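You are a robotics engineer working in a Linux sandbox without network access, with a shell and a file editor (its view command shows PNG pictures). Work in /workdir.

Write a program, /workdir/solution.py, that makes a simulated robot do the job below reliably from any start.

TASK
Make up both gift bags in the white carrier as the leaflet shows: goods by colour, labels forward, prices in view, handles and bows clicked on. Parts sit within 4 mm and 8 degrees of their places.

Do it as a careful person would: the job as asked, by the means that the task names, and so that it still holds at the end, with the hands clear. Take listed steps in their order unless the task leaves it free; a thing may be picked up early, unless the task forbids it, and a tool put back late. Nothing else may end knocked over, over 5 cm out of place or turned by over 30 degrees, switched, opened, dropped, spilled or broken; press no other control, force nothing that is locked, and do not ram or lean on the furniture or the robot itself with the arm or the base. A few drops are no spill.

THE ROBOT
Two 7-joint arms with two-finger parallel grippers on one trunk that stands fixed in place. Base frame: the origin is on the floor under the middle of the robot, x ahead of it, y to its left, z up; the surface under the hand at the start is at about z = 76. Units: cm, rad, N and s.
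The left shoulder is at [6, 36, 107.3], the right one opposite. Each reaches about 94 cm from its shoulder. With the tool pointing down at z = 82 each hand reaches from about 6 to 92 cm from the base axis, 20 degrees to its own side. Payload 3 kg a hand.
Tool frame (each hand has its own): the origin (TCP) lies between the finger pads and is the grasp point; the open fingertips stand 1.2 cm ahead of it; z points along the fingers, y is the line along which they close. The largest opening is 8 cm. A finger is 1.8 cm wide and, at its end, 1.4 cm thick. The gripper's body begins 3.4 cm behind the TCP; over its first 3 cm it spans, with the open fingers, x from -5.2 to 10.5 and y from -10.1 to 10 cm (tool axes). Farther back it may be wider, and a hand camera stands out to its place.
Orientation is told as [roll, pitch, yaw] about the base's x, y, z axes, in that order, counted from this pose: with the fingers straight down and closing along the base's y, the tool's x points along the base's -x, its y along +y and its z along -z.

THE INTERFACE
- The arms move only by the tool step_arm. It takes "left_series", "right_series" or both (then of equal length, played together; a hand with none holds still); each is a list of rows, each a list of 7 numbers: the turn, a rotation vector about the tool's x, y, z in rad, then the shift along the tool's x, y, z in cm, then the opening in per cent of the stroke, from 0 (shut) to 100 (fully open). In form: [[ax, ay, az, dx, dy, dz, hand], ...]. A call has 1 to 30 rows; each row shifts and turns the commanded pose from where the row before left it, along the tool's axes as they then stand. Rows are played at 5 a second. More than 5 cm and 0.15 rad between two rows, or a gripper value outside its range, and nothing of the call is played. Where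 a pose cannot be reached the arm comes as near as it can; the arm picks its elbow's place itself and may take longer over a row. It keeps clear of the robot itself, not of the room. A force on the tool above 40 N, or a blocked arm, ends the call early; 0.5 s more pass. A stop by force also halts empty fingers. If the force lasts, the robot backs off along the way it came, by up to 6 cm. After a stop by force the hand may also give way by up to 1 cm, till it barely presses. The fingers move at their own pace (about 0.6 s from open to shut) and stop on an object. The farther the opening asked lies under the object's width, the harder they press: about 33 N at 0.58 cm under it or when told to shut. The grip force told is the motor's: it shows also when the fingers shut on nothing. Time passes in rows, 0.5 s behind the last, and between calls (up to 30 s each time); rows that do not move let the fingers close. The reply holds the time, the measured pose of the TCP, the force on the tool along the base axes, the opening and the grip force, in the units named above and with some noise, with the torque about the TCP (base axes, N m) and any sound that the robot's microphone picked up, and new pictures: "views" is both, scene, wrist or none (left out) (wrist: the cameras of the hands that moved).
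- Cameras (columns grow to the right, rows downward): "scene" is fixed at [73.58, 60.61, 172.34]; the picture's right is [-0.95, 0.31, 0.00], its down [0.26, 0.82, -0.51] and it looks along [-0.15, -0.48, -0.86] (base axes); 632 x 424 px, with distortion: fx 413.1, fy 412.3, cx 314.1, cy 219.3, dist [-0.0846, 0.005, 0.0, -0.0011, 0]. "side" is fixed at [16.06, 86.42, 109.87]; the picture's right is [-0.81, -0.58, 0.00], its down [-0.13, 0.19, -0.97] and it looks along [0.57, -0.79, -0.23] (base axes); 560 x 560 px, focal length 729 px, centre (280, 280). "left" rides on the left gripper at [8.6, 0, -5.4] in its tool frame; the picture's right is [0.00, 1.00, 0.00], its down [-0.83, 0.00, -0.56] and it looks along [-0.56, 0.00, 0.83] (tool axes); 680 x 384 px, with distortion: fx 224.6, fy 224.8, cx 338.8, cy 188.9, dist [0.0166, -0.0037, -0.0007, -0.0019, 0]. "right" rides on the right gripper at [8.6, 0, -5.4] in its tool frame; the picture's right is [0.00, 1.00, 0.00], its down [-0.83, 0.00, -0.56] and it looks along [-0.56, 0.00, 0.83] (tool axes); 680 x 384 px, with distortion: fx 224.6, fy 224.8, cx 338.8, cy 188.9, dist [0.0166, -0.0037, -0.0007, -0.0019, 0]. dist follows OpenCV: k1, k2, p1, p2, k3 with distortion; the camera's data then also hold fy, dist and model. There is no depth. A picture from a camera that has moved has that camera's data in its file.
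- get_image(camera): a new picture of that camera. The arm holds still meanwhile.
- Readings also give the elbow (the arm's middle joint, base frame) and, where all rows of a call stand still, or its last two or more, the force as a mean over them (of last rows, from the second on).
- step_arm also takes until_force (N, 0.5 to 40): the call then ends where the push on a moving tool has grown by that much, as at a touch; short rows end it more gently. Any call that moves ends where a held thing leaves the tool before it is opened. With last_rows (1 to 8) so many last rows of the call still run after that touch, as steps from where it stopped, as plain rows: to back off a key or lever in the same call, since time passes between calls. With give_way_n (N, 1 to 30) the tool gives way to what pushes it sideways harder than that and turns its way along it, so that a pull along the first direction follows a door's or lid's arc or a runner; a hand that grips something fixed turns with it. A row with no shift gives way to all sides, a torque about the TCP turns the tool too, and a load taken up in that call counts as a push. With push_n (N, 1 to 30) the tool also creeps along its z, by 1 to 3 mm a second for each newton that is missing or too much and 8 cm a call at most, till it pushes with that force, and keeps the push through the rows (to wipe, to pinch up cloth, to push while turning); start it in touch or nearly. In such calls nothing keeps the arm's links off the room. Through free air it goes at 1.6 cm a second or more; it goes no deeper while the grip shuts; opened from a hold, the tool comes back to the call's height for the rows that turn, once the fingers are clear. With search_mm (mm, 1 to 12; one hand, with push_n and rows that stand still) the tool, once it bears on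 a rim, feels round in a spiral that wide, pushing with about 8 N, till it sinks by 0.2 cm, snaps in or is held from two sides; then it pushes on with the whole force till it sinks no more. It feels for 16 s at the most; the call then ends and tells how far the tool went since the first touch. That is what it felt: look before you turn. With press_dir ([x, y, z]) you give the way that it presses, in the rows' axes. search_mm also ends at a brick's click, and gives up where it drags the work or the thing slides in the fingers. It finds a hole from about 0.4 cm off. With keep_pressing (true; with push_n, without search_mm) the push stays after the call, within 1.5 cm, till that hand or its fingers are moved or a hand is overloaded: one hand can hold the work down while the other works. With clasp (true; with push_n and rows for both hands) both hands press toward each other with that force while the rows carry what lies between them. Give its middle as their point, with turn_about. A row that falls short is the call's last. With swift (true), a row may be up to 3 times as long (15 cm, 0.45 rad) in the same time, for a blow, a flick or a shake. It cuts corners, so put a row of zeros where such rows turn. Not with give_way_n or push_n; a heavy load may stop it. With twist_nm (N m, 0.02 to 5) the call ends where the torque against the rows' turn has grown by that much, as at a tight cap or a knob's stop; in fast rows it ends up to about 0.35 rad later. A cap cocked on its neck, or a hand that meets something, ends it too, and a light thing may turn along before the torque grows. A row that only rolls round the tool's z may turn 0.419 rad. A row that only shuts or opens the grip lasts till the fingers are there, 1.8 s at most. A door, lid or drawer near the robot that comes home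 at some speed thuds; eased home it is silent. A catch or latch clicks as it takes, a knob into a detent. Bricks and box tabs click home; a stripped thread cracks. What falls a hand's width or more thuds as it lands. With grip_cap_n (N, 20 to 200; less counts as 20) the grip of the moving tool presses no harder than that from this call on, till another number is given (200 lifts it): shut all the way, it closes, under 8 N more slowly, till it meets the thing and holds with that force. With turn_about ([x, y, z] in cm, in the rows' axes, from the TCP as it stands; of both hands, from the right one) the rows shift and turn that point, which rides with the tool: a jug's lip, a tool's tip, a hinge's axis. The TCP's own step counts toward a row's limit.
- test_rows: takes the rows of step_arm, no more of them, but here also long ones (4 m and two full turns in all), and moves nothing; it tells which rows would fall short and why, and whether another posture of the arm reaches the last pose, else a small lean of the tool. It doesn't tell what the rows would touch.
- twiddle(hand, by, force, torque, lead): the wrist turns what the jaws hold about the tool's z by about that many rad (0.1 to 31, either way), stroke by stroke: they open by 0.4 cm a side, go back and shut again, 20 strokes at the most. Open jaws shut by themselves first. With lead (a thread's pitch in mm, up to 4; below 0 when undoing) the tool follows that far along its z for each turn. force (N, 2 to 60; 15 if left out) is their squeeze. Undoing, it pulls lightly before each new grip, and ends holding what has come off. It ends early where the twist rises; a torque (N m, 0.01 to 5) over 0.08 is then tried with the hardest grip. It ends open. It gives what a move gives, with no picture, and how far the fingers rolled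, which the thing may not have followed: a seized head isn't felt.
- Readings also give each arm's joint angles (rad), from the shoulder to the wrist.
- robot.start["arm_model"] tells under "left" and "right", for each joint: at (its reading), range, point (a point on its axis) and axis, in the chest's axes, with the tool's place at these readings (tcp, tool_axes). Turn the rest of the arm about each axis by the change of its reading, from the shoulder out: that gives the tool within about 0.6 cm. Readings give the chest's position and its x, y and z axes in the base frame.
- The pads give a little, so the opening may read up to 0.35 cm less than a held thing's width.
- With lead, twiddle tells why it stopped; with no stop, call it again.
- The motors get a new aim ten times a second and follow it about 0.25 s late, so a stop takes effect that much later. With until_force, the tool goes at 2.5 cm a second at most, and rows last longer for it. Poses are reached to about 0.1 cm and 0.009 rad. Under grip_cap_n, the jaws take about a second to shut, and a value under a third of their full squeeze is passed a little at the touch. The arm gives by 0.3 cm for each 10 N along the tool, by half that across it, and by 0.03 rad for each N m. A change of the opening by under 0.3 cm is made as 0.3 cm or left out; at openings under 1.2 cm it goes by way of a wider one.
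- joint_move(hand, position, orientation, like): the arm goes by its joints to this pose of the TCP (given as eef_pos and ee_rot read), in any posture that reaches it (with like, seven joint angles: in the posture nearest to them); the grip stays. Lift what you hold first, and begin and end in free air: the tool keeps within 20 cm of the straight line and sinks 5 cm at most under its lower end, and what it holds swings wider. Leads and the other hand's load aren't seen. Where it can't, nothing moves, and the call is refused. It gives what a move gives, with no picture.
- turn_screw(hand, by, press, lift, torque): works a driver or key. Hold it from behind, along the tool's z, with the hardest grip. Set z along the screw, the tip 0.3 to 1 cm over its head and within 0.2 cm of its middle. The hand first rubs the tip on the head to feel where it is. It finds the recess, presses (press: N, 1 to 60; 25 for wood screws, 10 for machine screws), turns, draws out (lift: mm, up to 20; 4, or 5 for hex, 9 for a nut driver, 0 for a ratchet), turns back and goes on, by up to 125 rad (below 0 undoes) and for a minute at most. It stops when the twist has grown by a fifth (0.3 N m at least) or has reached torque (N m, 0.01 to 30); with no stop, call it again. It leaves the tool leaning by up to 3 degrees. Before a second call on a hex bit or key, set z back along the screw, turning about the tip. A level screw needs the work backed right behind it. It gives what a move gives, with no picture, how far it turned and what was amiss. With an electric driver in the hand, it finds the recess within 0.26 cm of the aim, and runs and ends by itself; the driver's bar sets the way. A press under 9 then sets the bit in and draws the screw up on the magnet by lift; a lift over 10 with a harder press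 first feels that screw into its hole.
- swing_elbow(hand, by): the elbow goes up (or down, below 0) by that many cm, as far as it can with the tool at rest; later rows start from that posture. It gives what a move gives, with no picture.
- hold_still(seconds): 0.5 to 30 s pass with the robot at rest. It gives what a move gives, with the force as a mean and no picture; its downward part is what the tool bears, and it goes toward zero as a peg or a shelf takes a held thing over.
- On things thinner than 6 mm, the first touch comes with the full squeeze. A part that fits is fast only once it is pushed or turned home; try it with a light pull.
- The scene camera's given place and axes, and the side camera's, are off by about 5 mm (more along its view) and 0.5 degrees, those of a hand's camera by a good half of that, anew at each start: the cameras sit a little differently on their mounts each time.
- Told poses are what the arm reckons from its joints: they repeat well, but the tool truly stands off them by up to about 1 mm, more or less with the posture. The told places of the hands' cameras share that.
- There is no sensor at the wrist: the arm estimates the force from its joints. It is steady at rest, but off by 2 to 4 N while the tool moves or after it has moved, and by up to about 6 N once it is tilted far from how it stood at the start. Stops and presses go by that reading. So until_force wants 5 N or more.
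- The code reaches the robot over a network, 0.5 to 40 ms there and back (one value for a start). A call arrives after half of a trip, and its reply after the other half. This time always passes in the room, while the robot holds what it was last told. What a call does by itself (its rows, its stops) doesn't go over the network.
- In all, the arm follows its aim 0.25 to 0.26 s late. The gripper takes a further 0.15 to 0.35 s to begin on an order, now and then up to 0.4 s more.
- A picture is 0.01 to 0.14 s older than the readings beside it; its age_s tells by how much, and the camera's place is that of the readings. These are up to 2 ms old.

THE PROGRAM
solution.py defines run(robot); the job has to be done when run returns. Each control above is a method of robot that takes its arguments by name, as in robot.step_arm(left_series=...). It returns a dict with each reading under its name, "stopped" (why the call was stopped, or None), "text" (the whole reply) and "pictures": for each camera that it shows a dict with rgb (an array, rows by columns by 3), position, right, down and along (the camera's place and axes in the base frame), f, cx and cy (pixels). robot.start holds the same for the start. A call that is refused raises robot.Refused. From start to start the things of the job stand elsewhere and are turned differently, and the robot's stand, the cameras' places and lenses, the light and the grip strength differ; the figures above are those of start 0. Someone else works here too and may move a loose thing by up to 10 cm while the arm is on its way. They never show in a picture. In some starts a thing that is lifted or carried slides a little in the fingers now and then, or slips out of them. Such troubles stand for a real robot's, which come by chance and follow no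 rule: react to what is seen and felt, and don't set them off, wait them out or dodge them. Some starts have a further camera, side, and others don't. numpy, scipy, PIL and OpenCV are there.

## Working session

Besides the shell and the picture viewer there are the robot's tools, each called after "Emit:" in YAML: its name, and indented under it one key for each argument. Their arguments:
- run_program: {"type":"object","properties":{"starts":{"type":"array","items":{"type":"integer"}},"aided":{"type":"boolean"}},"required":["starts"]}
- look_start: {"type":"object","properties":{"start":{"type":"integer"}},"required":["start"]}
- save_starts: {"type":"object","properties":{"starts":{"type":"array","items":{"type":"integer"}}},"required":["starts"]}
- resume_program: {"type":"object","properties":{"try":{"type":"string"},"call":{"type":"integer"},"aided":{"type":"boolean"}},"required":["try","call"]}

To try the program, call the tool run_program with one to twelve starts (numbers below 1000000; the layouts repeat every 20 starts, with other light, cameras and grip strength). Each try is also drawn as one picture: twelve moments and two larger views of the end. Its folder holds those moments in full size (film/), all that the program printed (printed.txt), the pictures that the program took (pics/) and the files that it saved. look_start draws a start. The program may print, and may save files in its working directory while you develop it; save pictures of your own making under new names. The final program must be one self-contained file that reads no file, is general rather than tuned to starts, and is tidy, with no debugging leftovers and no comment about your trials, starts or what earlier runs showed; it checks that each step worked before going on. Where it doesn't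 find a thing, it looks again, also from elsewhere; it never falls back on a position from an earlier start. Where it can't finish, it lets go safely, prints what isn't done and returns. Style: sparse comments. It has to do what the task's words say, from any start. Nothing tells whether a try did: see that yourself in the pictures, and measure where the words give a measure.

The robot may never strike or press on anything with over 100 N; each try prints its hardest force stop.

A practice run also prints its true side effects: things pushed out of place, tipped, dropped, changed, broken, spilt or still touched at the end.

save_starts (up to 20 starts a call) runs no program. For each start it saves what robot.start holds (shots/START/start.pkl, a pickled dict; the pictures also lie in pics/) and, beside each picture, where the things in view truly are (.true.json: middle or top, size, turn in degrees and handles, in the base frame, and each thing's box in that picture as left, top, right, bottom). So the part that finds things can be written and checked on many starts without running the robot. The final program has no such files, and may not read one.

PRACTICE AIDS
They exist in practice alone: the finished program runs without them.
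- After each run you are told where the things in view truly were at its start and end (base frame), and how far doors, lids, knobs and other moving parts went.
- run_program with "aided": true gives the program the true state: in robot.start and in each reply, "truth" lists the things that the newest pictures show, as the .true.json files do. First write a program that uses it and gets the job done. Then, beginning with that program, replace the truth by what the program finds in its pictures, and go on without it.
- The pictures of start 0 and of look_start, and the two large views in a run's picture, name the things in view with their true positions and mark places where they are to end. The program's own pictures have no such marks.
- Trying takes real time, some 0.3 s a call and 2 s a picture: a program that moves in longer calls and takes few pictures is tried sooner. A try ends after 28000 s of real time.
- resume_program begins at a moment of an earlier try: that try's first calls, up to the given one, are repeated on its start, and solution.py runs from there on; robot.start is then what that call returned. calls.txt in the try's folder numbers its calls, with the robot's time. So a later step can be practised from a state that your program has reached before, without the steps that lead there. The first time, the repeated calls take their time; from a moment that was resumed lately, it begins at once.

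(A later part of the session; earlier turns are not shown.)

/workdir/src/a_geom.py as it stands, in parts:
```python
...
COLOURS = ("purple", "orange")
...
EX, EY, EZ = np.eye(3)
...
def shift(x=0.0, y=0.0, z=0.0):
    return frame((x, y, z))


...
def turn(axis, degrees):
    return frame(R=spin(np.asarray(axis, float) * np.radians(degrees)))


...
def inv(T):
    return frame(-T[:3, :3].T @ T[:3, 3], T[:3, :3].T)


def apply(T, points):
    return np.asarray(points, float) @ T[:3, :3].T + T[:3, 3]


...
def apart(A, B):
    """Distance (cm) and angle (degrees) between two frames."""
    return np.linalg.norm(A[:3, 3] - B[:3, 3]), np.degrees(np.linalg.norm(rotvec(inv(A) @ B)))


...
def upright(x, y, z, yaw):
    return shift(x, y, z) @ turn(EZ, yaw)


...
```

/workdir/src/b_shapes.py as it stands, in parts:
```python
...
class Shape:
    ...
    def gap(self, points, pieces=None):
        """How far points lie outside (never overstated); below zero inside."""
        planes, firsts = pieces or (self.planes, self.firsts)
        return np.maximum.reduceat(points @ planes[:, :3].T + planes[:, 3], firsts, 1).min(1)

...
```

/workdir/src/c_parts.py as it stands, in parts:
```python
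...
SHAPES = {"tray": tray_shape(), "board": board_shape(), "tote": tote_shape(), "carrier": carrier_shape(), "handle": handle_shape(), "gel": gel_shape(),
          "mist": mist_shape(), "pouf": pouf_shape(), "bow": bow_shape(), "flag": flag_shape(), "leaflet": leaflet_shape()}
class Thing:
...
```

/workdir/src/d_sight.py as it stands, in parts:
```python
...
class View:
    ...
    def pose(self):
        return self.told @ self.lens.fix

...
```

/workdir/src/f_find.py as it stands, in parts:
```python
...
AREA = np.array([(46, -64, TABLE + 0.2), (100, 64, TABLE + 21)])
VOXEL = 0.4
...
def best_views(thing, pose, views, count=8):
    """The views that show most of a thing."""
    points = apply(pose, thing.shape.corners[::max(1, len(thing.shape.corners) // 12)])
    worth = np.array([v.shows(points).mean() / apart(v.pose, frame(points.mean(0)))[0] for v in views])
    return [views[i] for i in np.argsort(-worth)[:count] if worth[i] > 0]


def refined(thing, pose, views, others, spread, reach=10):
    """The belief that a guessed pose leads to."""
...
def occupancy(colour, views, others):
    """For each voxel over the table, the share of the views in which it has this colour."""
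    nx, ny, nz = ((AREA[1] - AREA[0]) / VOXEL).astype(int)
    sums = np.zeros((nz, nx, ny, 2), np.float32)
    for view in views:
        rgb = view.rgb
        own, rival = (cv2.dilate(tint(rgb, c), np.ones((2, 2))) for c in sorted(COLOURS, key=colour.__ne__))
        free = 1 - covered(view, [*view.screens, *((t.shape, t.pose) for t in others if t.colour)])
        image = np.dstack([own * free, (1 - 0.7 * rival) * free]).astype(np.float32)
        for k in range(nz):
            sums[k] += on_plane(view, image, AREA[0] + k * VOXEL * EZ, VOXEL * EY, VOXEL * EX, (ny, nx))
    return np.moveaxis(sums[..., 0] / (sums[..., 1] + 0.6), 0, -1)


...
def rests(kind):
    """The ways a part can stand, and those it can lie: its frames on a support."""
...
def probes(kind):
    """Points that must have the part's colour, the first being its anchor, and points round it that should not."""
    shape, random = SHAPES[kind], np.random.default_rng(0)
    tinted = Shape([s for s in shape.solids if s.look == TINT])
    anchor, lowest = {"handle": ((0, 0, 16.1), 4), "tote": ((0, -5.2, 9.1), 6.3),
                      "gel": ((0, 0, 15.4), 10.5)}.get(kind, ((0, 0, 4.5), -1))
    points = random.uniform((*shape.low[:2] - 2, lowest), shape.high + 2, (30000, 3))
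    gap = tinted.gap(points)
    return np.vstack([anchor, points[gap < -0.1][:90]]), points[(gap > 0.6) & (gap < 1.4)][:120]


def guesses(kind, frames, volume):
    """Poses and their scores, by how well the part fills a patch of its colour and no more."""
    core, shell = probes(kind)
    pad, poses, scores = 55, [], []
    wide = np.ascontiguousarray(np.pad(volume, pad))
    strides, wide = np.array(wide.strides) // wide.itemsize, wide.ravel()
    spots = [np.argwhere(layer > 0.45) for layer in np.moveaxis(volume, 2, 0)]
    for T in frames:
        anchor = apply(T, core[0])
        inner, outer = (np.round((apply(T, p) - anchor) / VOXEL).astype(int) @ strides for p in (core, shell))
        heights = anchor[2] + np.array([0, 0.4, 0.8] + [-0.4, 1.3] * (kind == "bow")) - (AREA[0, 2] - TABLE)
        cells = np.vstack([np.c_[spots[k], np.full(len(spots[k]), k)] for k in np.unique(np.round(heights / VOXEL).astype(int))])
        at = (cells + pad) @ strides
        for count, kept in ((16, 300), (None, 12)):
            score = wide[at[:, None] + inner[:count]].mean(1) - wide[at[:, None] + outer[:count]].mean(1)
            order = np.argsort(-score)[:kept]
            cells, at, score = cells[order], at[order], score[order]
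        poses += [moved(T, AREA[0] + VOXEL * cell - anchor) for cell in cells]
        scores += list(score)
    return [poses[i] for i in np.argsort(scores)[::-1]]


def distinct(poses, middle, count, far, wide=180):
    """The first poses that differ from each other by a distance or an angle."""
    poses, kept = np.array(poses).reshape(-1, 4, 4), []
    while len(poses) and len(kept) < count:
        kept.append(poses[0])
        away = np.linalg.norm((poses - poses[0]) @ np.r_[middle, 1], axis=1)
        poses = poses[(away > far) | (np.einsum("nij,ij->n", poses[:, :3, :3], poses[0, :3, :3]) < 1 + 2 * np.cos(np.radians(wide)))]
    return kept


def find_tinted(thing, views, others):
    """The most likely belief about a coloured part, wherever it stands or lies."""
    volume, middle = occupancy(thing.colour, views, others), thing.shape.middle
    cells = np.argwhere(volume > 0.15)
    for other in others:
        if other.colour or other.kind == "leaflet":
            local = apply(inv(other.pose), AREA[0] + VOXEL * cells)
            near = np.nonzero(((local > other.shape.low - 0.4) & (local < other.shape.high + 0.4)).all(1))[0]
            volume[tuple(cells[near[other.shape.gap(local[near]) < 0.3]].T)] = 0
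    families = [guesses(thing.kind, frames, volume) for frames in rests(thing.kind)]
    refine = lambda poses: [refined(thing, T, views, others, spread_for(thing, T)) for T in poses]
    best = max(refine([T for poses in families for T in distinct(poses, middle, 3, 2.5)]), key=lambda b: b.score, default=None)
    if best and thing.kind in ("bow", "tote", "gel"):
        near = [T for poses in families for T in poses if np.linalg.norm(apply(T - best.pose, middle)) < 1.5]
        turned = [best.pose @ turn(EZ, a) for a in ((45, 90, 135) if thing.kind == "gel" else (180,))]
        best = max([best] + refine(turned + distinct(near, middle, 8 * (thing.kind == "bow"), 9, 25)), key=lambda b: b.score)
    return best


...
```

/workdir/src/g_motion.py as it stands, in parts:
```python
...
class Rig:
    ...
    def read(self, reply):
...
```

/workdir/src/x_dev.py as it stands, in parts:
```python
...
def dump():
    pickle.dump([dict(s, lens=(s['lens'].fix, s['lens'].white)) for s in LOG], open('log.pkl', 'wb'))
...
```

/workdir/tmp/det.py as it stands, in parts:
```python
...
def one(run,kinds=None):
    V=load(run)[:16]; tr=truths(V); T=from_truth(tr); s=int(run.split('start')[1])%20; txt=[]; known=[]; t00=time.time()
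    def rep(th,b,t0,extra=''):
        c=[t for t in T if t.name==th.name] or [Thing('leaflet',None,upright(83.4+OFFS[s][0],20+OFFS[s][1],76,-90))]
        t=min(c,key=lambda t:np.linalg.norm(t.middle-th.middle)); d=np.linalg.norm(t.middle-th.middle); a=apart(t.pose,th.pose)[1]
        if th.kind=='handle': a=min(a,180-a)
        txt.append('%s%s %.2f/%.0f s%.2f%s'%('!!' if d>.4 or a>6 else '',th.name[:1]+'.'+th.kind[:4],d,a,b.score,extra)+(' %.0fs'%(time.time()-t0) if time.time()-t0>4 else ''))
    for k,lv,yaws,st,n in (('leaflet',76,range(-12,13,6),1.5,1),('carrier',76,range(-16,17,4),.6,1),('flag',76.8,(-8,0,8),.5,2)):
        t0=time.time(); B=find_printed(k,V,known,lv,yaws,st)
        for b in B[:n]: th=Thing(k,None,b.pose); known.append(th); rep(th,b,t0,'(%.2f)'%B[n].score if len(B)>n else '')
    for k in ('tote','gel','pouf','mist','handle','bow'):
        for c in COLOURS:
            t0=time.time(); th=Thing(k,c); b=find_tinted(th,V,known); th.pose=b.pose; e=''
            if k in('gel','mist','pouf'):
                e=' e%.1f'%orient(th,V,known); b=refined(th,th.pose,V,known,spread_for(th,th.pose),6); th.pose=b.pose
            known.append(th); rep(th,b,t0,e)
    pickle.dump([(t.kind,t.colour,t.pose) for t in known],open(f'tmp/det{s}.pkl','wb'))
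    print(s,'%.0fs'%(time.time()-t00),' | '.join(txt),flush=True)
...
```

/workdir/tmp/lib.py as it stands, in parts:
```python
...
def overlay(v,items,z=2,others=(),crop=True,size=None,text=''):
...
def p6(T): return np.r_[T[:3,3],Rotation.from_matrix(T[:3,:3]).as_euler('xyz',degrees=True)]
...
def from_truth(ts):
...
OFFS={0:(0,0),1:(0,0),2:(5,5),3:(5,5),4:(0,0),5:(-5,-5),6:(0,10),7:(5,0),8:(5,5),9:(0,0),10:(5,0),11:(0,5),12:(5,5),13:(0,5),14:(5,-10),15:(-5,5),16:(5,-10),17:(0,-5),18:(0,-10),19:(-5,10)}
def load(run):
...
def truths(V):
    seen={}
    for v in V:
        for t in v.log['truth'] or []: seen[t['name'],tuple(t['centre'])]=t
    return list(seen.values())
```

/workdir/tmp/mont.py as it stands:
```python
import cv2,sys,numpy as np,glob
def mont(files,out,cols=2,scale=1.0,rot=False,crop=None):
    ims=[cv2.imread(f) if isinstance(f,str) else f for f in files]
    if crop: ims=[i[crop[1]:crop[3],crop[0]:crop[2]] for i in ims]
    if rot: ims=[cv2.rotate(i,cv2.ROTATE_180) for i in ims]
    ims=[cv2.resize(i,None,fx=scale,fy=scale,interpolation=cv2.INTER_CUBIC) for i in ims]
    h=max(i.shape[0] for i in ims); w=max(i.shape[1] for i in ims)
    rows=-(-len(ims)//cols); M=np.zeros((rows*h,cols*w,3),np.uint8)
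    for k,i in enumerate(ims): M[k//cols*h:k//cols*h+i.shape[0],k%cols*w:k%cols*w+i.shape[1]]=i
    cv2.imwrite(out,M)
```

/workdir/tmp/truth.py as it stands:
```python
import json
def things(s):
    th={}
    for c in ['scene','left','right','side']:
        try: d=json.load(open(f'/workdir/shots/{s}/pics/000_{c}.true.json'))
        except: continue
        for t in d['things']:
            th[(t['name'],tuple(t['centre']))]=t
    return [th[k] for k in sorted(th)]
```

View /workdir/tmp/a.png

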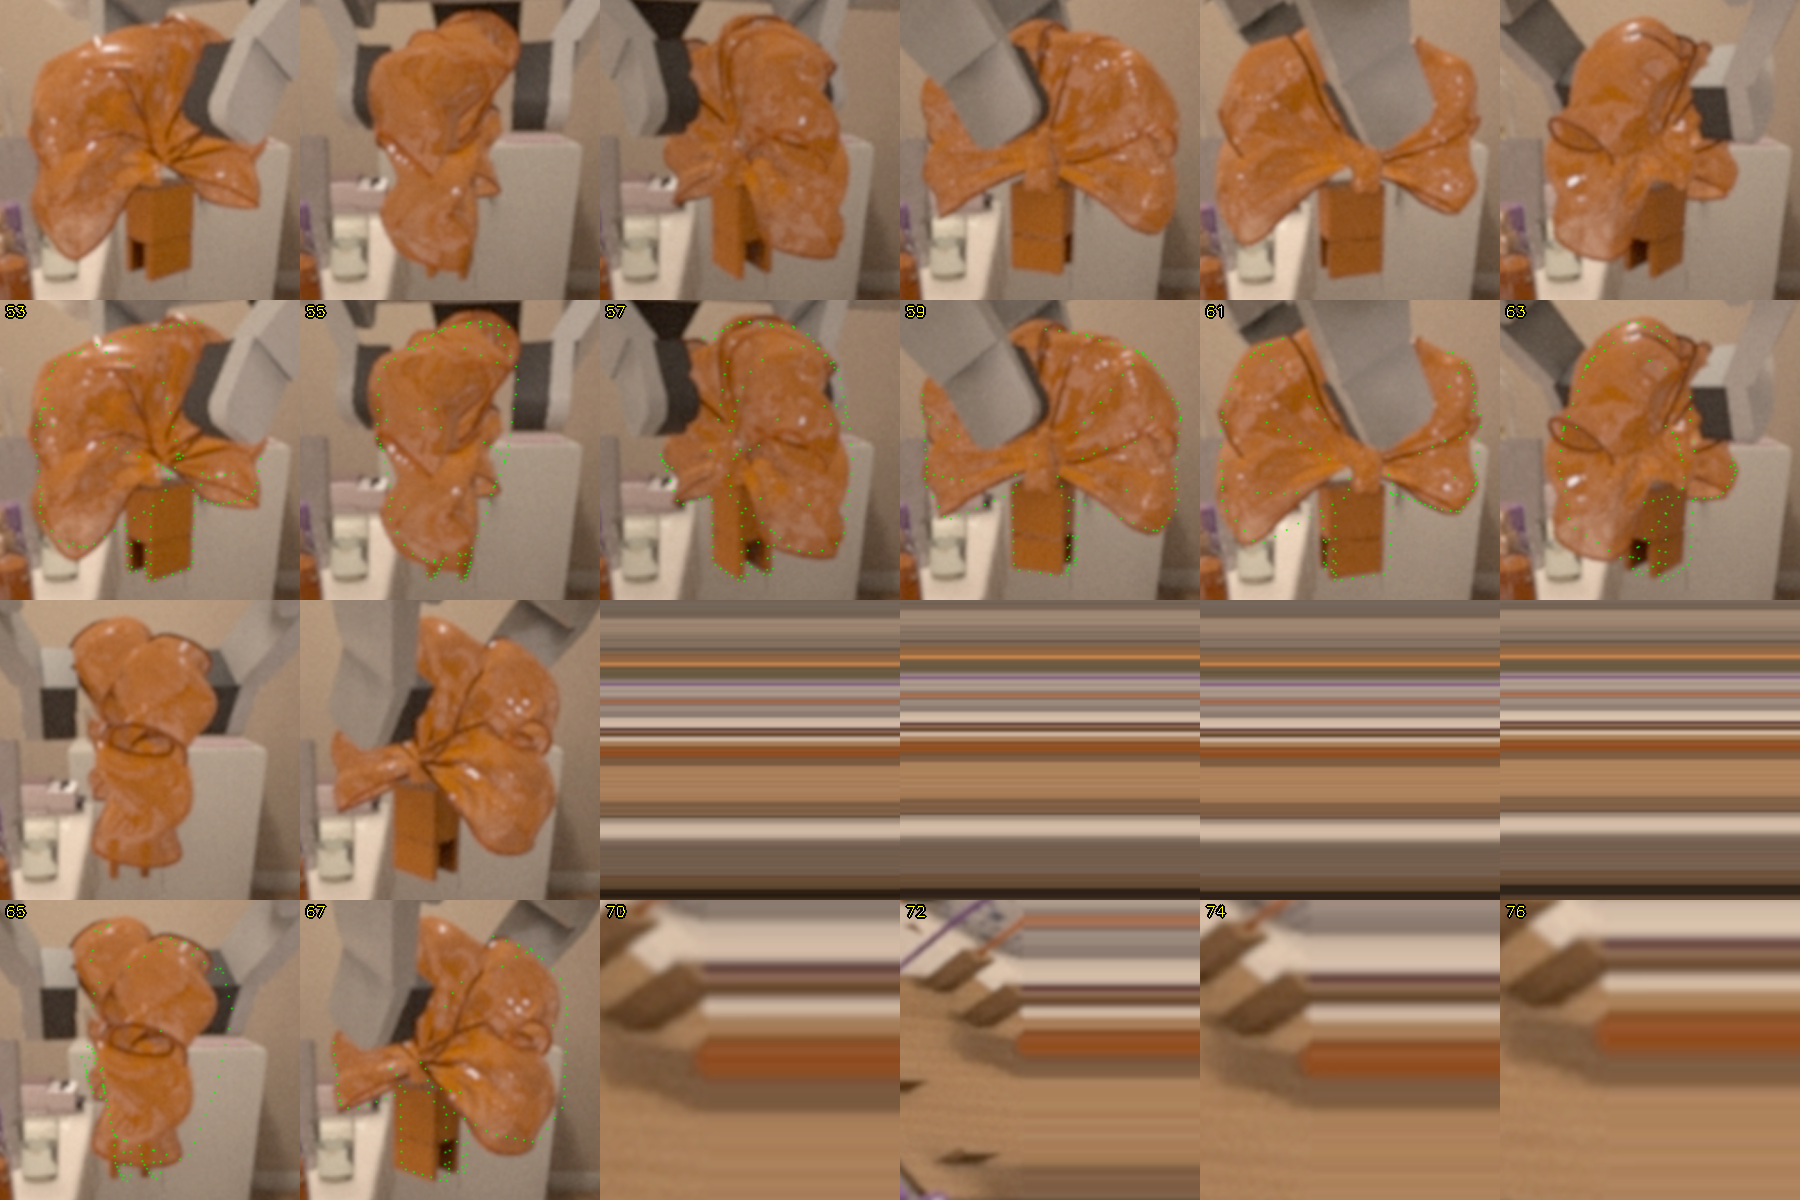

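```bash
cd /workdir && python - <<'E'
s=open('src/f_find.py').read()
s=s.replace('''    best = max(refine([T for poses in families for T in distinct(poses, middle, 3, 2.5)]), key=lambda b: b.score, default=None)
''','''    firsts = (8, 1.5, 15) if thing.kind == "tote" else (3, 2.5)
    best = max(refine([T for poses in families for T in distinct(poses, middle, *firsts)]), key=lambda b: b.score, default=None)
''')
open('src/f_find.py','w').write(s)
s=open('tmp/det.py').read()
s=s.replace("('carrier',76,range(-16,17,4),.6,1)","('carrier',76,range(-15,16,2),.5,1)")
open('tmp/det.py','w').write(s)
E
ls -d runs/00[789]* | tr '\n' ' '; R=($(ls -d runs/00[789]*)); (OMP_NUM_THREADS=1 OPENBLAS_NUM_THREADS=1 nohup python tmp/det.py ${R[@]:0:10} > tmp/o1.txt 2>&1 &) ; (OMP_NUM_THREADS=1 OPENBLAS_NUM_THREADS=1 nohup python tmp/det.py ${R[@]:10:10} > tmp/o2.txt 2>&1 &) ; python - <<'E'
import pickle
s=pickle.load(open('/workdir/shots/0/start.pkl','rb')); print(s.keys()); print(s['text'][:1500])
E
cat runs/007_start0/printed.txt | tail -5 | cut -c1-300; ls runs/007_start0; cat shots/0/*left*.true.json 2>/dev/null | head -c 1200; ls shots/0
```

```text
runs/007_start0 runs/008_start22 runs/008_start23 runs/008_start27 runs/008_start29 runs/008_start31 runs/008_start34 runs/008_start35 runs/008_start36 runs/008_start38 runs/008_start39 runs/009_start21 runs/009_start24 runs/009_start25 runs/009_start26 runs/009_start28 runs/009_start30 runs/009_start32 runs/009_start33 runs/009_start37 dict_keys(['stopped', 'text', 'time', 'left_eef_pos', 'left_ee_rot', 'left_ft_force', 'left_moment', 'left_grip_width', 'left_grasp_force', 'left_joint angles', 'left_elbow', 'right_eef_pos', 'right_ee_rot', 'right_ft_force', 'right_moment', 'right_grip_width', 'right_grasp_force', 'right_joint angles',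 'right_elbow', 'chest position', 'chest axes', 'pictures', 'arm_model'])
time: 0.0
left_eef_pos: [53.4, 22.24, 102.51]
left_ee_rot: [0.0, 0.0, 0.0]
left_ft_force: [0.0, 0.0, 0.0]
left_moment: [0.0, 0.0, 0.0]
left_grip_width: 7.99
left_grasp_force: 0.0
left_joint angles: [0.162, -0.106, 0.117, 2.32, 0.016, 0.929, 0.271]
left_elbow: [10.51, 34.3, 139.61]
right_eef_pos: [66.19, -18.4, 104.92]
right_ee_rot: [0.0, 0.0, 0.0]
right_ft_force: [0.0, 0.0, 0.0]
right_moment: [0.0, 0.0, 0.0]
right_grip_width: 7.99
right_grasp_force: 0.1
right_joint angles: [0.216, 0.257, 0.075, 1.787, -0.021, 1.098, 0.298]
right_elbow: [21.5, -32.01, 135.79]
chest position: [-0.01, 0.0, 107.3]
chest axes: [[1.0, -0.0002, 0.0], [0.0002, 1.0, 0.0], [0.0, 0.0, 1.0]]
    rig.travel(arm,*r); return rig.shoot(arm)
    ~~~~~~~~~~^^^^^^^^
  File "solution.py", line 758, in travel
    raise Trouble(f"no free way for the {arm.name} hand")
<run_path>.Trouble: no free way for the left hand
calls.txt
film
film.png
log.pkl
pics
printed.txt
solution.py
pics
start.pkl
```

```bash
cd /workdir
grep -n "held\|grip\|down" runs/007_start0/printed.txt | cut -c1-190 | head -30; sleep 200; cat tmp/o1.txt tmp/o2.txt | python -c "
import sys
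for l in sys.stdin:
    p=l.strip().split(' | '); print(' '.join(p[0].split()[:2]),' | '.join(x for x in p if '!!' in x))"
```

```text
26:  76.2 r grip pos [ 61.8  -42.87  92.2 ] err [-0.03  0.02  0.   -0.11 -0.11  0.24] F [-0.7  2.   0. ] w 3.62  []
28: 112.9 r held pos [ 46.07  -6.16 107.38] err [ 0.1   0.14  0.02 -0.06 -0.23 -0.21] F [-0.5  2.2 -2.2] w 3.6  []
29: 126.3 r down pos [ 62.03 -43.03  92.23] err [0. 0. 0. 0. 0. 0.] F [-1.5  1.5 -1.2] w 3.6 stopped in row 4 (right hand): the force on the tool changed by as much as was asked; the command
32: 137.3 r grip pos [ 59.83 -33.85  94.2 ] err [-0.06  0.01  0.1   0.29  0.11 -0.2 ] F [-0.8  3.1  0.7] w 3.13  []
34: 172.2 r held pos [ 45.97  -5.8  107.32] err [ 0.03 -0.21  0.08 -0.17 -0.23  0.09] F [ 1.   1.1 -1.5] w 3.13  []
35: 184.2 r down pos [ 59.82 -33.77  94.18] err [0. 0. 0. 0. 0. 0.] F [ 0.3  2.1 -2.3] w 3.13 stopped in row 4 (right hand): the force on the tool changed by as much as was asked; the comman
38: 195.3 r grip pos [ 74.07 -43.06  92.11] err [-0.01  0.05  0.09 -0.   -0.    0.03] F [-0.6  3.7 -1. ] w 3.53  []
40: 231.2 r held pos [ 46.13  -5.94 107.26] err [ 0.14 -0.11  0.05  0.   -0.11  0.09] F [-0.7  1.9 -3.2] w 3.53  []
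41: 244.4 r down pos [ 74.21 -43.05  92.13] err [0. 0. 0. 0. 0. 0.] F [-1.2  2.9 -1.6] w 3.53 stopped in row 4 (right hand): the force on the tool changed by as much as was asked; the comman
44: 255.7 r grip pos [ 86.26 -17.31  93.43] err [-0.12 -0.06  0.11  0.2  -0.01  0.09] F [-0.4  2.4  1.2] w 3.1  []
46: 292.0 r held pos [ 46.09  -5.79 107.53] err [ 0.21 -0.15 -0.16 -0.04 -0.17  0.5 ] F [ 0.3  0.6 -3.7] w 3.1  []
47: 304.7 r down pos [ 86.22 -17.35  93.44] err [-0.16 -0.09 -0.21  0.01  0.1   0.03] F [-0.3  0.6  2.5] w 3.1  []
50: 318.8 r grip pos [ 70.07 -24.85  82.87] err [ 0.05 -0.07 -0.08 -0.05  0.2   0.29] F [-1.   3.1  0.4] w 3.29  []
51: 367.2 r held pos [ 45.8   -5.64 106.56] err [ 0.17 -0.2  -0.01 -0.35 -0.   -0.09] F [-2.1  2.2 -0.4] w 3.26  []
52: 412.2 r down pos [ 70.05 -24.78  83.78] err [0. 0. 0. 0. 0. 0.] F [-1.3  2.8  0.4] w 3.2 stopped in row 3 (right hand): the force on the tool changed by as much as was asked; the command
0 43s !!p.mist 0.22/60 s0.64 e0.6
2 44s !!o.gel 0.43/148 s0.45 e1.3 5s | !!o.bow 0.78/166 s0.49
3 39s !!p.bow 0.22/9 s0.65
7 40s !!p.bow 0.16/8 s0.68 | !!o.bow 0.65/164 s0.51
9 40s !!p.bow 0.05/8 s0.66
11 43s !!p.mist 0.18/27 s0.77 e0.3 4s | !!p.bow 0.15/7 s0.70 | !!o.bow 0.66/173 s0.45
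14 43s !!p.mist 0.16/165 s0.39 e0.7 | !!p.bow 0.17/9 s0.67
15 42s !!o.tote 4.62/174 s0.20 | !!o.bow 0.32/166 s0.62
16 46s !!p.bow 1.01/161 s0.45 | !!o.bow 1.42/161 s0.45
19 44s 19 44s !!l.leaf 1.94/1 s3.56(3.54) | !!p.mist 0.03/179 s0.74 e9.6 4s
1 42s !!o.bow 0.73/177 s0.51
4 40s !!p.bow 0.16/6 s0.67 | !!o.bow 0.07/6 s0.61
5 39s !!p.mist 0.24/126 s0.41 e0.9 | !!p.bow 0.12/10 s0.64
6 42s !!o.tote 4.75/178 s0.19 | !!p.bow 0.12/7 s0.66
8 41s !!o.bow 0.20/6 s0.67
10 48s !!o.tote 2.92/20 s0.19 | !!o.bow 1.07/160 s0.49
12 43s !!o.bow 0.15/7 s0.65
13 47s !!p.mist 0.13/65 s0.46 e1.6 4s | !!p.bow 0.09/6 s0.67
```

```bash
cd /workdir; cat > tmp/sum.sh <<'E'
cat tmp/o1.txt tmp/o2.txt | python -c "
import sys
for l in sys.stdin:
    p=l.strip().split(' | '); print(' '.join(p[0].split()[:2]),' | '.join(x for x in p if '!!' in x)[:400])"
E
bash tmp/sum.sh | tail -3; cat tmp/o1.txt tmp/o2.txt | grep -o "c.carr [^|]*" | tr '\n' ' '; ls src; pgrep -fa det.py
```

```text
12 43s !!o.bow 0.15/7 s0.65
13 47s !!p.mist 0.13/65 s0.46 e1.6 4s | !!p.bow 0.09/6 s0.67
17 37s !!p.gel 0.41/0 s0.40 e3.3 | !!o.gel 0.43/27 s0.55 e1.5 | !!o.pouf 1.03/171 s0.57 e0.5 | !!p.mist 0.28/118 s0.45 e2.6 | !!p.hand 0.41/0 s0.48 | !!p.bow 0.52/6 s0.66 | !!o.bow 0.87/6 s0.56
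c.carr 0.13/0 s2.27(0.10)  c.carr 0.15/0 s2.88(0.01)  c.carr 0.17/0 s2.48(0.01)  c.carr 0.14/0 s2.78(0.01)  c.carr 0.11/0 s2.44(0.00)  c.carr 0.09/0 s1.84(0.02)  c.carr 0.08/0 s3.12(0.00)  c.carr 0.05/0 s1.78(0.11)  c.carr 0.11/0 s2.31(0.00)  c.carr 0.14/0 s2.09(0.07)  c.carr 0.07/0 s1.96(0.00)  c.carr 0.10/0 s2.71(0.01)  c.carr 0.16/0 s2.15(0.19)  c.carr 0.14/0 s2.13(0.00)  c.carr 0.09/0 s2.43(0.00)  c.carr 0.10/0 s2.88(0.04)  c.carr 0.08/0 s3.42(0.01)  c.carr 0.14/0 s2.74(0.52)  c.carr 0.11/0 s2.28(0.07)  c.carr 0.29/0 s1.37(0.09)  a_geom.py
b_shapes.py
b_templates.py
c_parts.py
d_sight.py
e1.py
e2.py
e3.py
e4.py
e5.py
e6.py
e_calib.py
f_find.py
g_motion.py
h_plan.py
i_look.py
x_dev.py
x_explore.py
xlib.py
```

```bash
cd /workdir && cat > tmp/t7.py <<'E'
exec(open('tmp/lib.py').read())
RUN={int(r.split('start')[1])%20:r for r in glob.glob('runs/00[789]*')}
rows=[]
for s in (2,7,11,16,10):
    V=load(RUN[s])[:16]; K=[Thing(*t) for t in pickle.load(open(f'tmp/det{s}.pkl','rb'))]
    b=[t for t in K if t.name=='orange bow'][0]; print(s,p6(b.pose),[(t['centre'],t['yaw'],t['tilt'],t['size']) for t in truths(V) if t['name']=='orange clip bow'])
    rows.append(np.hstack([overlay(v,[(b.shape,b.pose)],z=4,size=240,text=f'{s} {v.id}') for v in best_views(b,b.pose,V,7)]))
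cv2.imwrite('tmp/a.png',np.vstack(rows))
V=load(RUN[6])[:16]; K=[Thing(*t) for t in pickle.load(open(f'tmp/det6.pkl','rb'))][:5]; t=[t for t in from_truth(truths(V)) if t.name=='orange tote'][0]; print(p6(t.pose))
vol=occupancy('orange',V,K); cv2.imwrite('tmp/b.png',np.hstack([cv2.resize((vol[:80,200:,k][::-1,::-1]*255).astype(np.uint8),None,fx=3,fy=3) for k in (17,20,23,24,26)]))
for T in distinct(guesses('tote',rests('tote')[0],vol),t.shape.middle,8,1.5,15): print(p6(T))
core,shell=probes('tote'); f=lambda p: vol[tuple(np.round((apply(t.pose,p)-AREA[0])/VOXEL).astype(int).T)]
print(f(core)[0],f(core).mean(),f(shell).mean())
E
OMP_NUM_THREADS=1 python tmp/t7.py
```

```text
2 [ 72.86 -18.17  74.9  -14.86   5.38  68.84] [([72.5, -17.7, 78.8], -128.0, 100, [7.9, 3.5, 7.0])]
7 [ 71.87 -31.92  77.08 -58.81   4.16  46.89] [([69.5, -29.2, 79.0], -67.0, 86, [7.9, 3.5, 7.0])]
11 [ 55.84 -21.88  79.01 106.01  -5.02  92.52] [([59.2, -21.7, 78.7], -80.0, 103, [7.9, 3.5, 7.0])]
16 [ 79.23 -33.39  75.31 -44.86   1.79  57.26] [([76.3, -31.2, 78.5], 167.0, 105, [7.9, 3.5, 7.0])]
10 [ 72.35 -24.11  75.17 -13.8    1.99  48.58] [([72.6, -24.0, 78.8], -91.0, 100, [7.9, 3.5, 7.0])]
[ 63.6   47.7   76.75   0.     0.   -90.  ]
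[58.83 50.94 76.7   0.    0.   84.  ]
[58.8 49.2 76.7  0.   0.  90. ]
[ 60.65  46.79  76.7    0.     0.   108.  ]
[ 59.79  46.54  76.7    0.     0.   126.  ]
[59.25 51.72 76.7   0.    0.   66.  ]
[ 65.15  50.52  76.7    0.     0.   -66.  ]
[ 66.35  48.92  76.7    0.     0.   -66.  ]
[59.23 47.46 76.7   0.    0.   96.  ]
0.7491453 0.75103426 0.42772812
```

View /workdir/tmp/a.png

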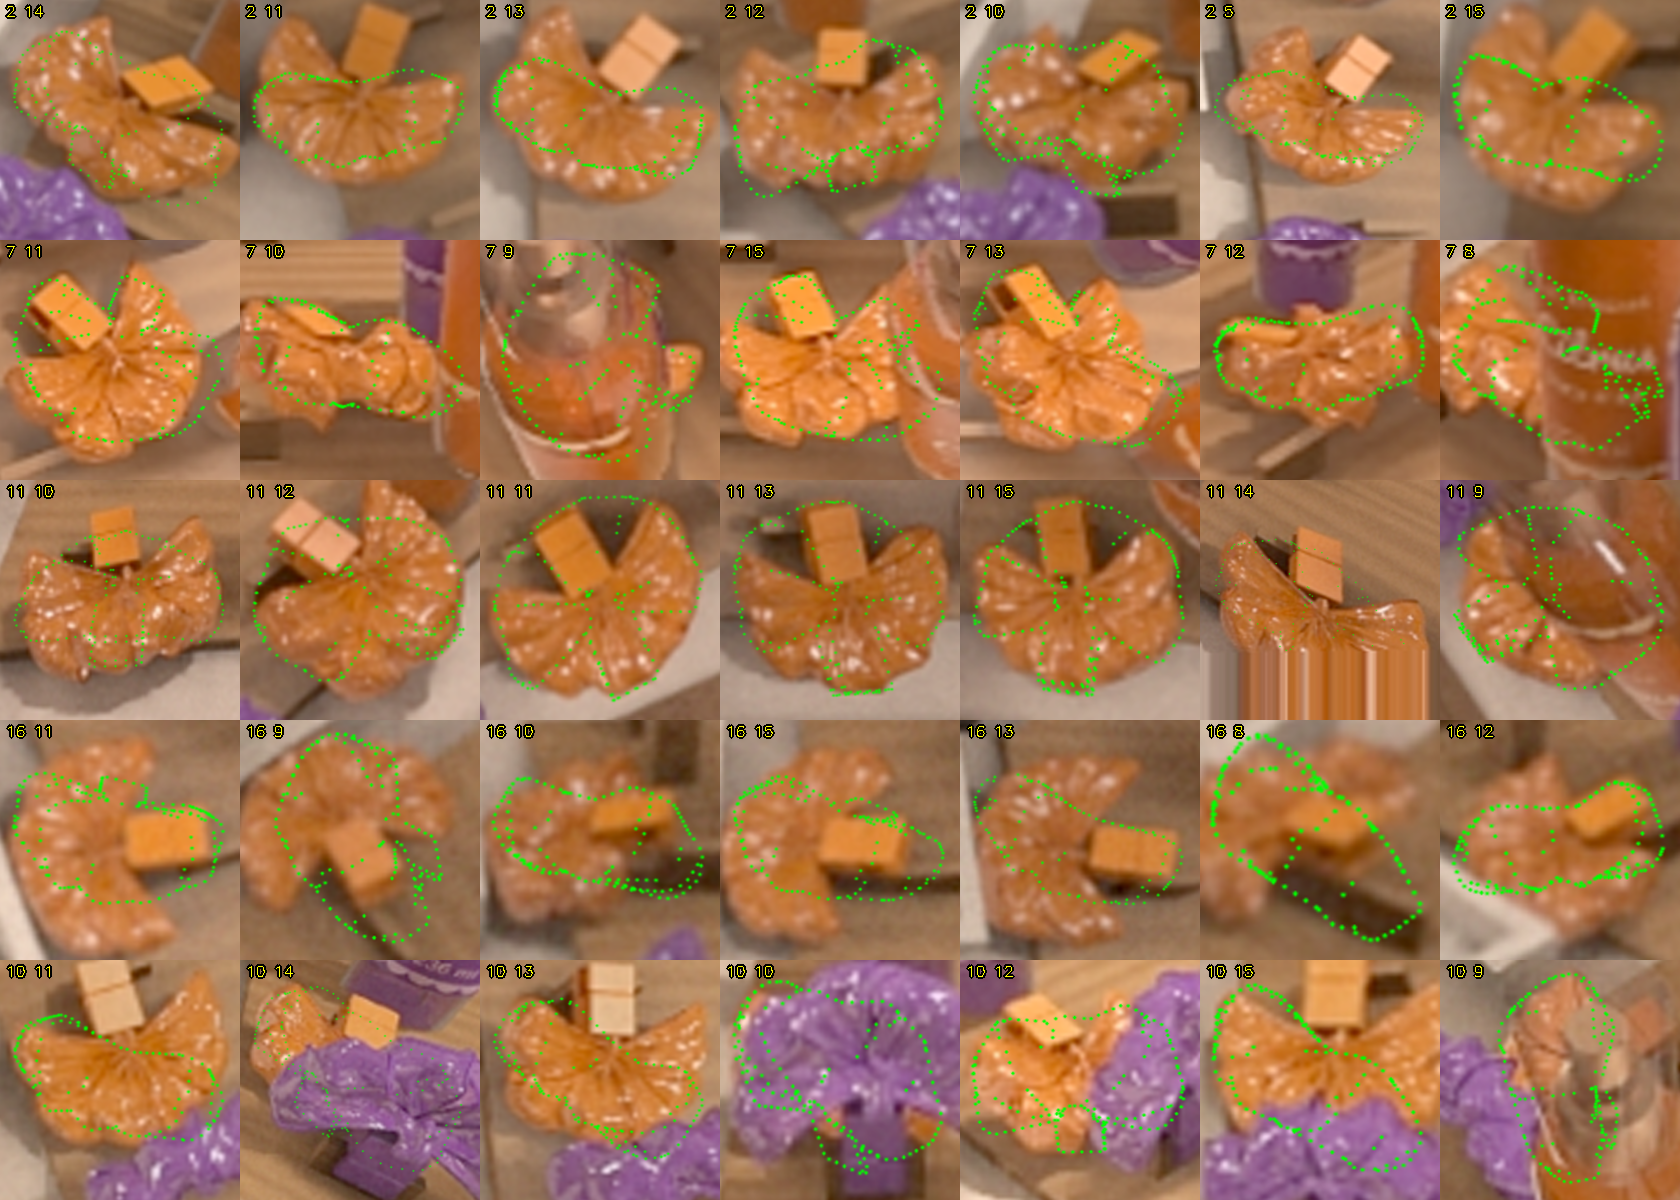

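View /workdir/tmp/b.png

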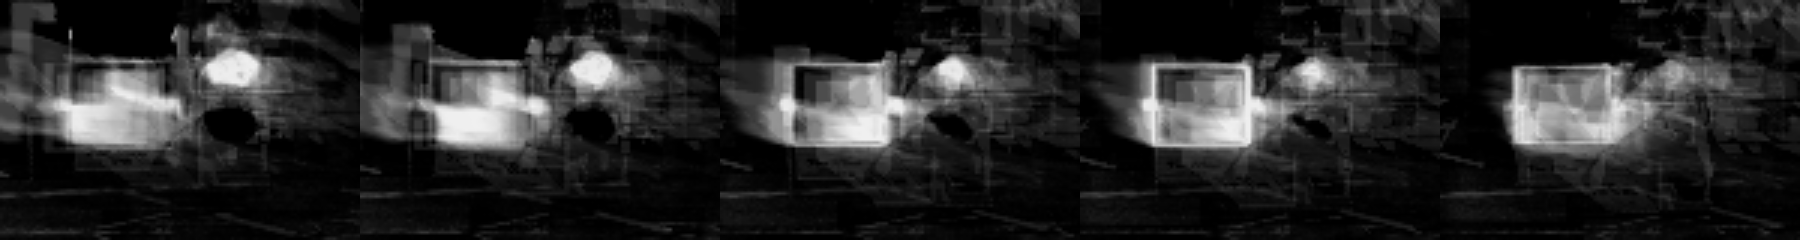

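```bash
cd /workdir && cat > tmp/t8.py <<'E'
exec(open('tmp/lib.py').read())
RUN={int(r.split('start')[1])%20:r for r in glob.glob('runs/00[789]*')}
out={}
for s in map(int,sys.argv[1:]):
    V=load(RUN[s])[:16]; tr=truths(V); K=[t for t in from_truth(tr) if t.kind!='bow']; txt=''
    for c in COLOURS:
        t=[t for t in tr if t['name']==c+' clip bow'][0]; th=Thing('bow',c); B=[]
        for dy,sg,face in itertools.product((0,180),(1,-1),(0,180)):
            if face and t['tilt']<5: continue
            T=upright(*t['centre'],t['yaw']+dy)@turn(EX,sg*t['tilt'])@turn(EZ,face)@shift(0,0,-3.5)
            if sg==1: B.append((refined(th,T,V,K,(.3,.3,.3,10,10,10),8),dy,face))
        B.sort(key=lambda b:-b[0].score); b=B[0][0]; th.pose=b.pose; K.append(th)
        txt+=f" | {c[0]} tilt {t['tilt']} "+' '.join('%.2f(%d,%d)'%(x.score,a,f) for x,a,f in B[:3])+' off %.2f %.0f'%apart(b.prior@shift(0,0,3.5),b.pose@shift(0,0,3.5))
    pickle.dump([(t.kind,t.colour,t.pose) for t in K],open(f'tmp/true{s}.pkl','wb')); print(s,txt,flush=True)
E
export OMP_NUM_THREADS=1 OPENBLAS_NUM_THREADS=1; python tmp/t8.py 0 1 2 3 4 5 6 7 8 9 > tmp/o1.txt & python tmp/t8.py 10 11 12 13 14 15 16 17 18 19 > tmp/o2.txt; wait; cat tmp/o1.txt tmp/o2.txt
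```

```text
0  | p tilt 80 0.62(0,0) 0.58(0,180) 0.40(180,180) off 0.22 2 | o tilt 0 0.59(0,0) 0.47(180,0) off 0.20 4
1  | p tilt 67 0.69(0,0) 0.63(0,180) 0.43(180,180) off 0.12 3 | o tilt 101 0.66(0,0) 0.62(0,180) 0.49(180,0) off 0.13 5
2  | p tilt 80 0.67(0,0) 0.61(0,180) 0.48(180,180) off 0.20 4 | o tilt 100 0.59(0,0) 0.54(0,180) 0.43(180,180) off 0.12 4
3  | p tilt 104 0.65(0,0) 0.58(0,180) 0.43(180,180) off 0.21 11 | o tilt 0 0.59(0,0) 0.55(180,0) off 0.25 1
4  | p tilt 104 0.67(0,0) 0.57(0,180) 0.40(180,0) off 0.17 6 | o tilt 102 0.60(0,0) 0.55(0,180) 0.49(180,180) off 0.06 6
5  | p tilt 95 0.64(0,0) 0.54(0,180) 0.42(180,0) off 0.12 9 | o tilt 59 0.51(0,0) 0.44(0,180) 0.30(180,180) off 0.06 6
6  | p tilt 83 0.65(0,0) 0.60(0,180) 0.44(180,180) off 0.12 7 | o tilt 0 0.60(0,0) 0.50(180,0) off 0.15 3
7  | p tilt 84 0.67(0,0) 0.61(0,180) 0.46(180,0) off 0.18 8 | o tilt 86 0.66(0,0) 0.57(0,180) 0.49(180,0) off 0.21 19
8  | p tilt 80 0.67(0,0) 0.62(0,180) 0.48(180,180) off 0.19 5 | o tilt 100 0.67(0,0) 0.58(0,180) 0.50(180,0) off 0.20 6
9  | p tilt 71 0.66(0,0) 0.62(0,180) 0.45(180,180) off 0.06 7 | o tilt 0 0.62(0,0) 0.53(180,0) off 0.14 4
10  | p tilt 0 0.63(0,0) 0.54(180,0) off 0.11 4 | o tilt 100 0.59(0,180) 0.56(0,0) 0.48(180,0) off 0.19 8
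11  | p tilt 81 0.68(0,0) 0.63(0,180) 0.47(180,180) off 0.14 7 | o tilt 103 0.67(0,0) 0.55(0,180) 0.45(180,0) off 0.15 4
12  | p tilt 0 0.67(0,0) 0.54(180,0) off 0.18 4 | o tilt 101 0.66(0,0) 0.59(0,180) 0.47(180,180) off 0.13 7
13  | p tilt 68 0.67(0,0) 0.62(0,180) 0.44(180,180) off 0.09 6 | o tilt 0 0.64(0,0) 0.56(180,0) off 0.11 4
14  | p tilt 91 0.66(0,0) 0.62(0,180) 0.52(180,0) off 0.15 9 | o tilt 0 0.66(0,0) 0.54(180,0) off 0.21 3
15  | p tilt 80 0.65(0,0) 0.59(0,180) 0.44(180,180) off 0.11 3 | o tilt 82 0.62(180,180) 0.53(180,0) 0.46(0,180) off 0.17 3
16  | p tilt 100 0.66(0,0) 0.59(0,180) 0.42(180,0) off 0.15 17 | o tilt 105 0.60(0,0) 0.52(0,180) 0.41(180,0) off 0.10 8
17  | p tilt 111 0.65(0,0) 0.62(0,180) 0.51(180,180) off 0.49 7 | o tilt 0 0.65(0,0) 0.57(180,0) off 0.47 4
18  | p tilt 67 0.67(0,0) 0.63(0,180) 0.44(180,180) off 0.08 4 | o tilt 0 0.62(0,0) 0.52(180,0) off 0.17 2
19  | p tilt 108 0.63(0,0) 0.55(0,180) 0.39(180,180) off 0.06 6 | o tilt 0 0.59(0,0) 0.49(180,0) off 0.19 3
```

```bash
cd /workdir && python - <<'E'
s=open('src/f_find.py').read()
s=s.replace('"tote": ((0, -5.2, 9.1), 6.3)','"tote": ((0, -5.2, 9.1), 8)')
s=s.replace('''def find_tinted(thing, views, others):
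    """The most likely belief about a coloured part, wherever it stands or lies."""
    volume, middle = occupancy(thing.colour, views, others), thing.shape.middle
    cells = np.argwhere(volume > 0.15)
    for other in others:
        if other.colour or other.kind == "leaflet":
            local = apply(inv(other.pose), AREA[0] + VOXEL * cells)
            near = np.nonzero(((local > other.shape.low - 0.4) & (local < other.shape.high + 0.4)).all(1))[0]
            volume[tuple(cells[near[other.shape.gap(local[near]) < 0.3]].T)] = 0
''','''def find_tinted(thing, views, others):
    """The most likely belief about a coloured part, wherever it stands or lies."""
    volume, middle = occupancy(thing.colour, views, others), thing.shape.middle
''')
s=s.replace('''    return np.moveaxis(sums[..., 0] / (sums[..., 1] + 0.6), 0, -1)
''','''    volume = np.moveaxis(sums[..., 0] / (sums[..., 1] + 0.6), 0, -1)
    cells = np.argwhere(volume > 0.15)
    for other in others:
        local = apply(inv(other.pose), AREA[0] + VOXEL * cells)
        near = np.nonzero(((local > other.shape.low - 0.4) & (local < other.shape.high + 0.4)).all(1))[0]
        volume[tuple(cells[near[other.shape.gap(local[near]) < (0.3 if other.colour else 0)]].T)] = 0
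    return volume
''').replace('"""For each voxel over the table, the share of the views in which it has this colour."""','"""For each voxel over the table that no other thing fills, the share of the views in which it has this colour."""')
open('src/f_find.py','w').write(s)
E
cat > tmp/t9.py <<'E'
exec(open('tmp/lib.py').read())
RUN={int(r.split('start')[1])%20:r for r in glob.glob('runs/00[789]*')}
D=[]
for s in range(20):
    if s==17: continue
    V=load(RUN[s])[:16]; K=[Thing(*t) for t in pickle.load(open(f'tmp/true{s}.pkl','rb'))]+[Thing('leaflet',None,upright(83.4+OFFS[s][0],20+OFFS[s][1],76,-90))]
    for c in COLOURS:
        b=[t for t in K if t.name==c+' bow'][0]; O=[t for t in K if t is not b and not(c=='purple' and t.kind=='bow')]
        D.append((s,c,b.pose,occupancy(c,V,O).astype(np.float16)))
pickle.dump(D,open('tmp/bowvol.pkl','wb'))
E
cat > tmp/t10.py <<'E'
exec(open('tmp/lib.py').read())
D=pickle.load(open('tmp/bowvol.pkl','rb')); sh=SHAPES['bow']; m=sh.middle
src=open('src/f_find.py').read()
def trial(depth,out,w,power):
    global probes
    rnd=np.random.default_rng(0); P=rnd.uniform(sh.low-2,sh.high+2,(30000,3)); g=sh.gap(P)
    pr=np.vstack([(0,0,4.5),P[(g<depth[1])&(g>depth[0])][:120]]),P[(g>out[0])&(g<out[1])][:120]
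    probes=lambda k:pr
    a=src.index('def guesses'); exec(src[a:src.index('def distinct')].replace('- wide[at[:, None] + outer',f'- {w}*wide[at[:, None] + outer'),globals())
    R=[]
    for s,c,T,vol in D:
        if T[2,2]>.9: continue
        G=distinct(guesses('bow',rests('bow')[1],vol.astype(np.float32)**power),m,30,2,25)
        ok=[i for i,U in enumerate(G) if np.linalg.norm(apply(U-T,m))<1.2 and min(apart(U,T)[1],apart(U@turn(EZ,180),T)[1])<25]
        R.append(ok[0] if ok else 99)
    print(depth,out,w,power,R,flush=True)
for a in eval(sys.argv[1]): trial(*a)
E
export OMP_NUM_THREADS=1 OPENBLAS_NUM_THREADS=1; python tmp/t9.py; python tmp/t10.py "[((-9,-.1),(.6,1.4),1,1),((-.35,-.05),(.6,1.4),0,1),((-.35,-.05),(.4,1.0),.4,1)]" & python tmp/t10.py "[((-.35,-.05),(.4,1.0),1,2),((-.35,-.05),(.4,1.0),.4,2),((-9,-.1),(.3,.9),.5,3)]"; wait
```

```text
(-0.35, -0.05) (0.4, 1.0) 1 2 [0, 0, 0, 0, 2, 2, 6, 13, 0, 0, 0, 0, 11, 0, 14, 0, 2, 0, 4, 12, 0, 1, 0, 0, 1, 6, 0, 1]
(-9, -0.1) (0.6, 1.4) 1 1 [1, 0, 7, 1, 4, 14, 12, 29, 2, 1, 5, 2, 26, 0, 10, 2, 17, 0, 18, 99, 0, 2, 0, 1, 9, 99, 0, 2]
(-0.35, -0.05) (0.4, 1.0) 0.4 2 [0, 0, 0, 0, 6, 1, 0, 1, 0, 0, 0, 0, 3, 0, 3, 0, 2, 0, 1, 1, 0, 0, 0, 0, 0, 99, 0, 1]
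(-0.35, -0.05) (0.6, 1.4) 0 1 [0, 0, 0, 0, 12, 0, 1, 17, 0, 1, 0, 0, 0, 0, 5, 0, 0, 0, 4, 8, 0, 0, 0, 0, 0, 99, 0, 0]
(-9, -0.1) (0.3, 0.9) 0.5 3 [1, 0, 0, 0, 9, 0, 2, 5, 0, 2, 0, 1, 7, 0, 5, 1, 1, 0, 3, 5, 0, 2, 0, 1, 0, 99, 0, 0]
(-0.35, -0.05) (0.4, 1.0) 0.4 1 [0, 0, 0, 0, 0, 1, 3, 0, 1, 0, 0, 0, 4, 0, 13, 0, 2, 0, 2, 8, 0, 3, 0, 0, 0, 10, 0, 1]
```

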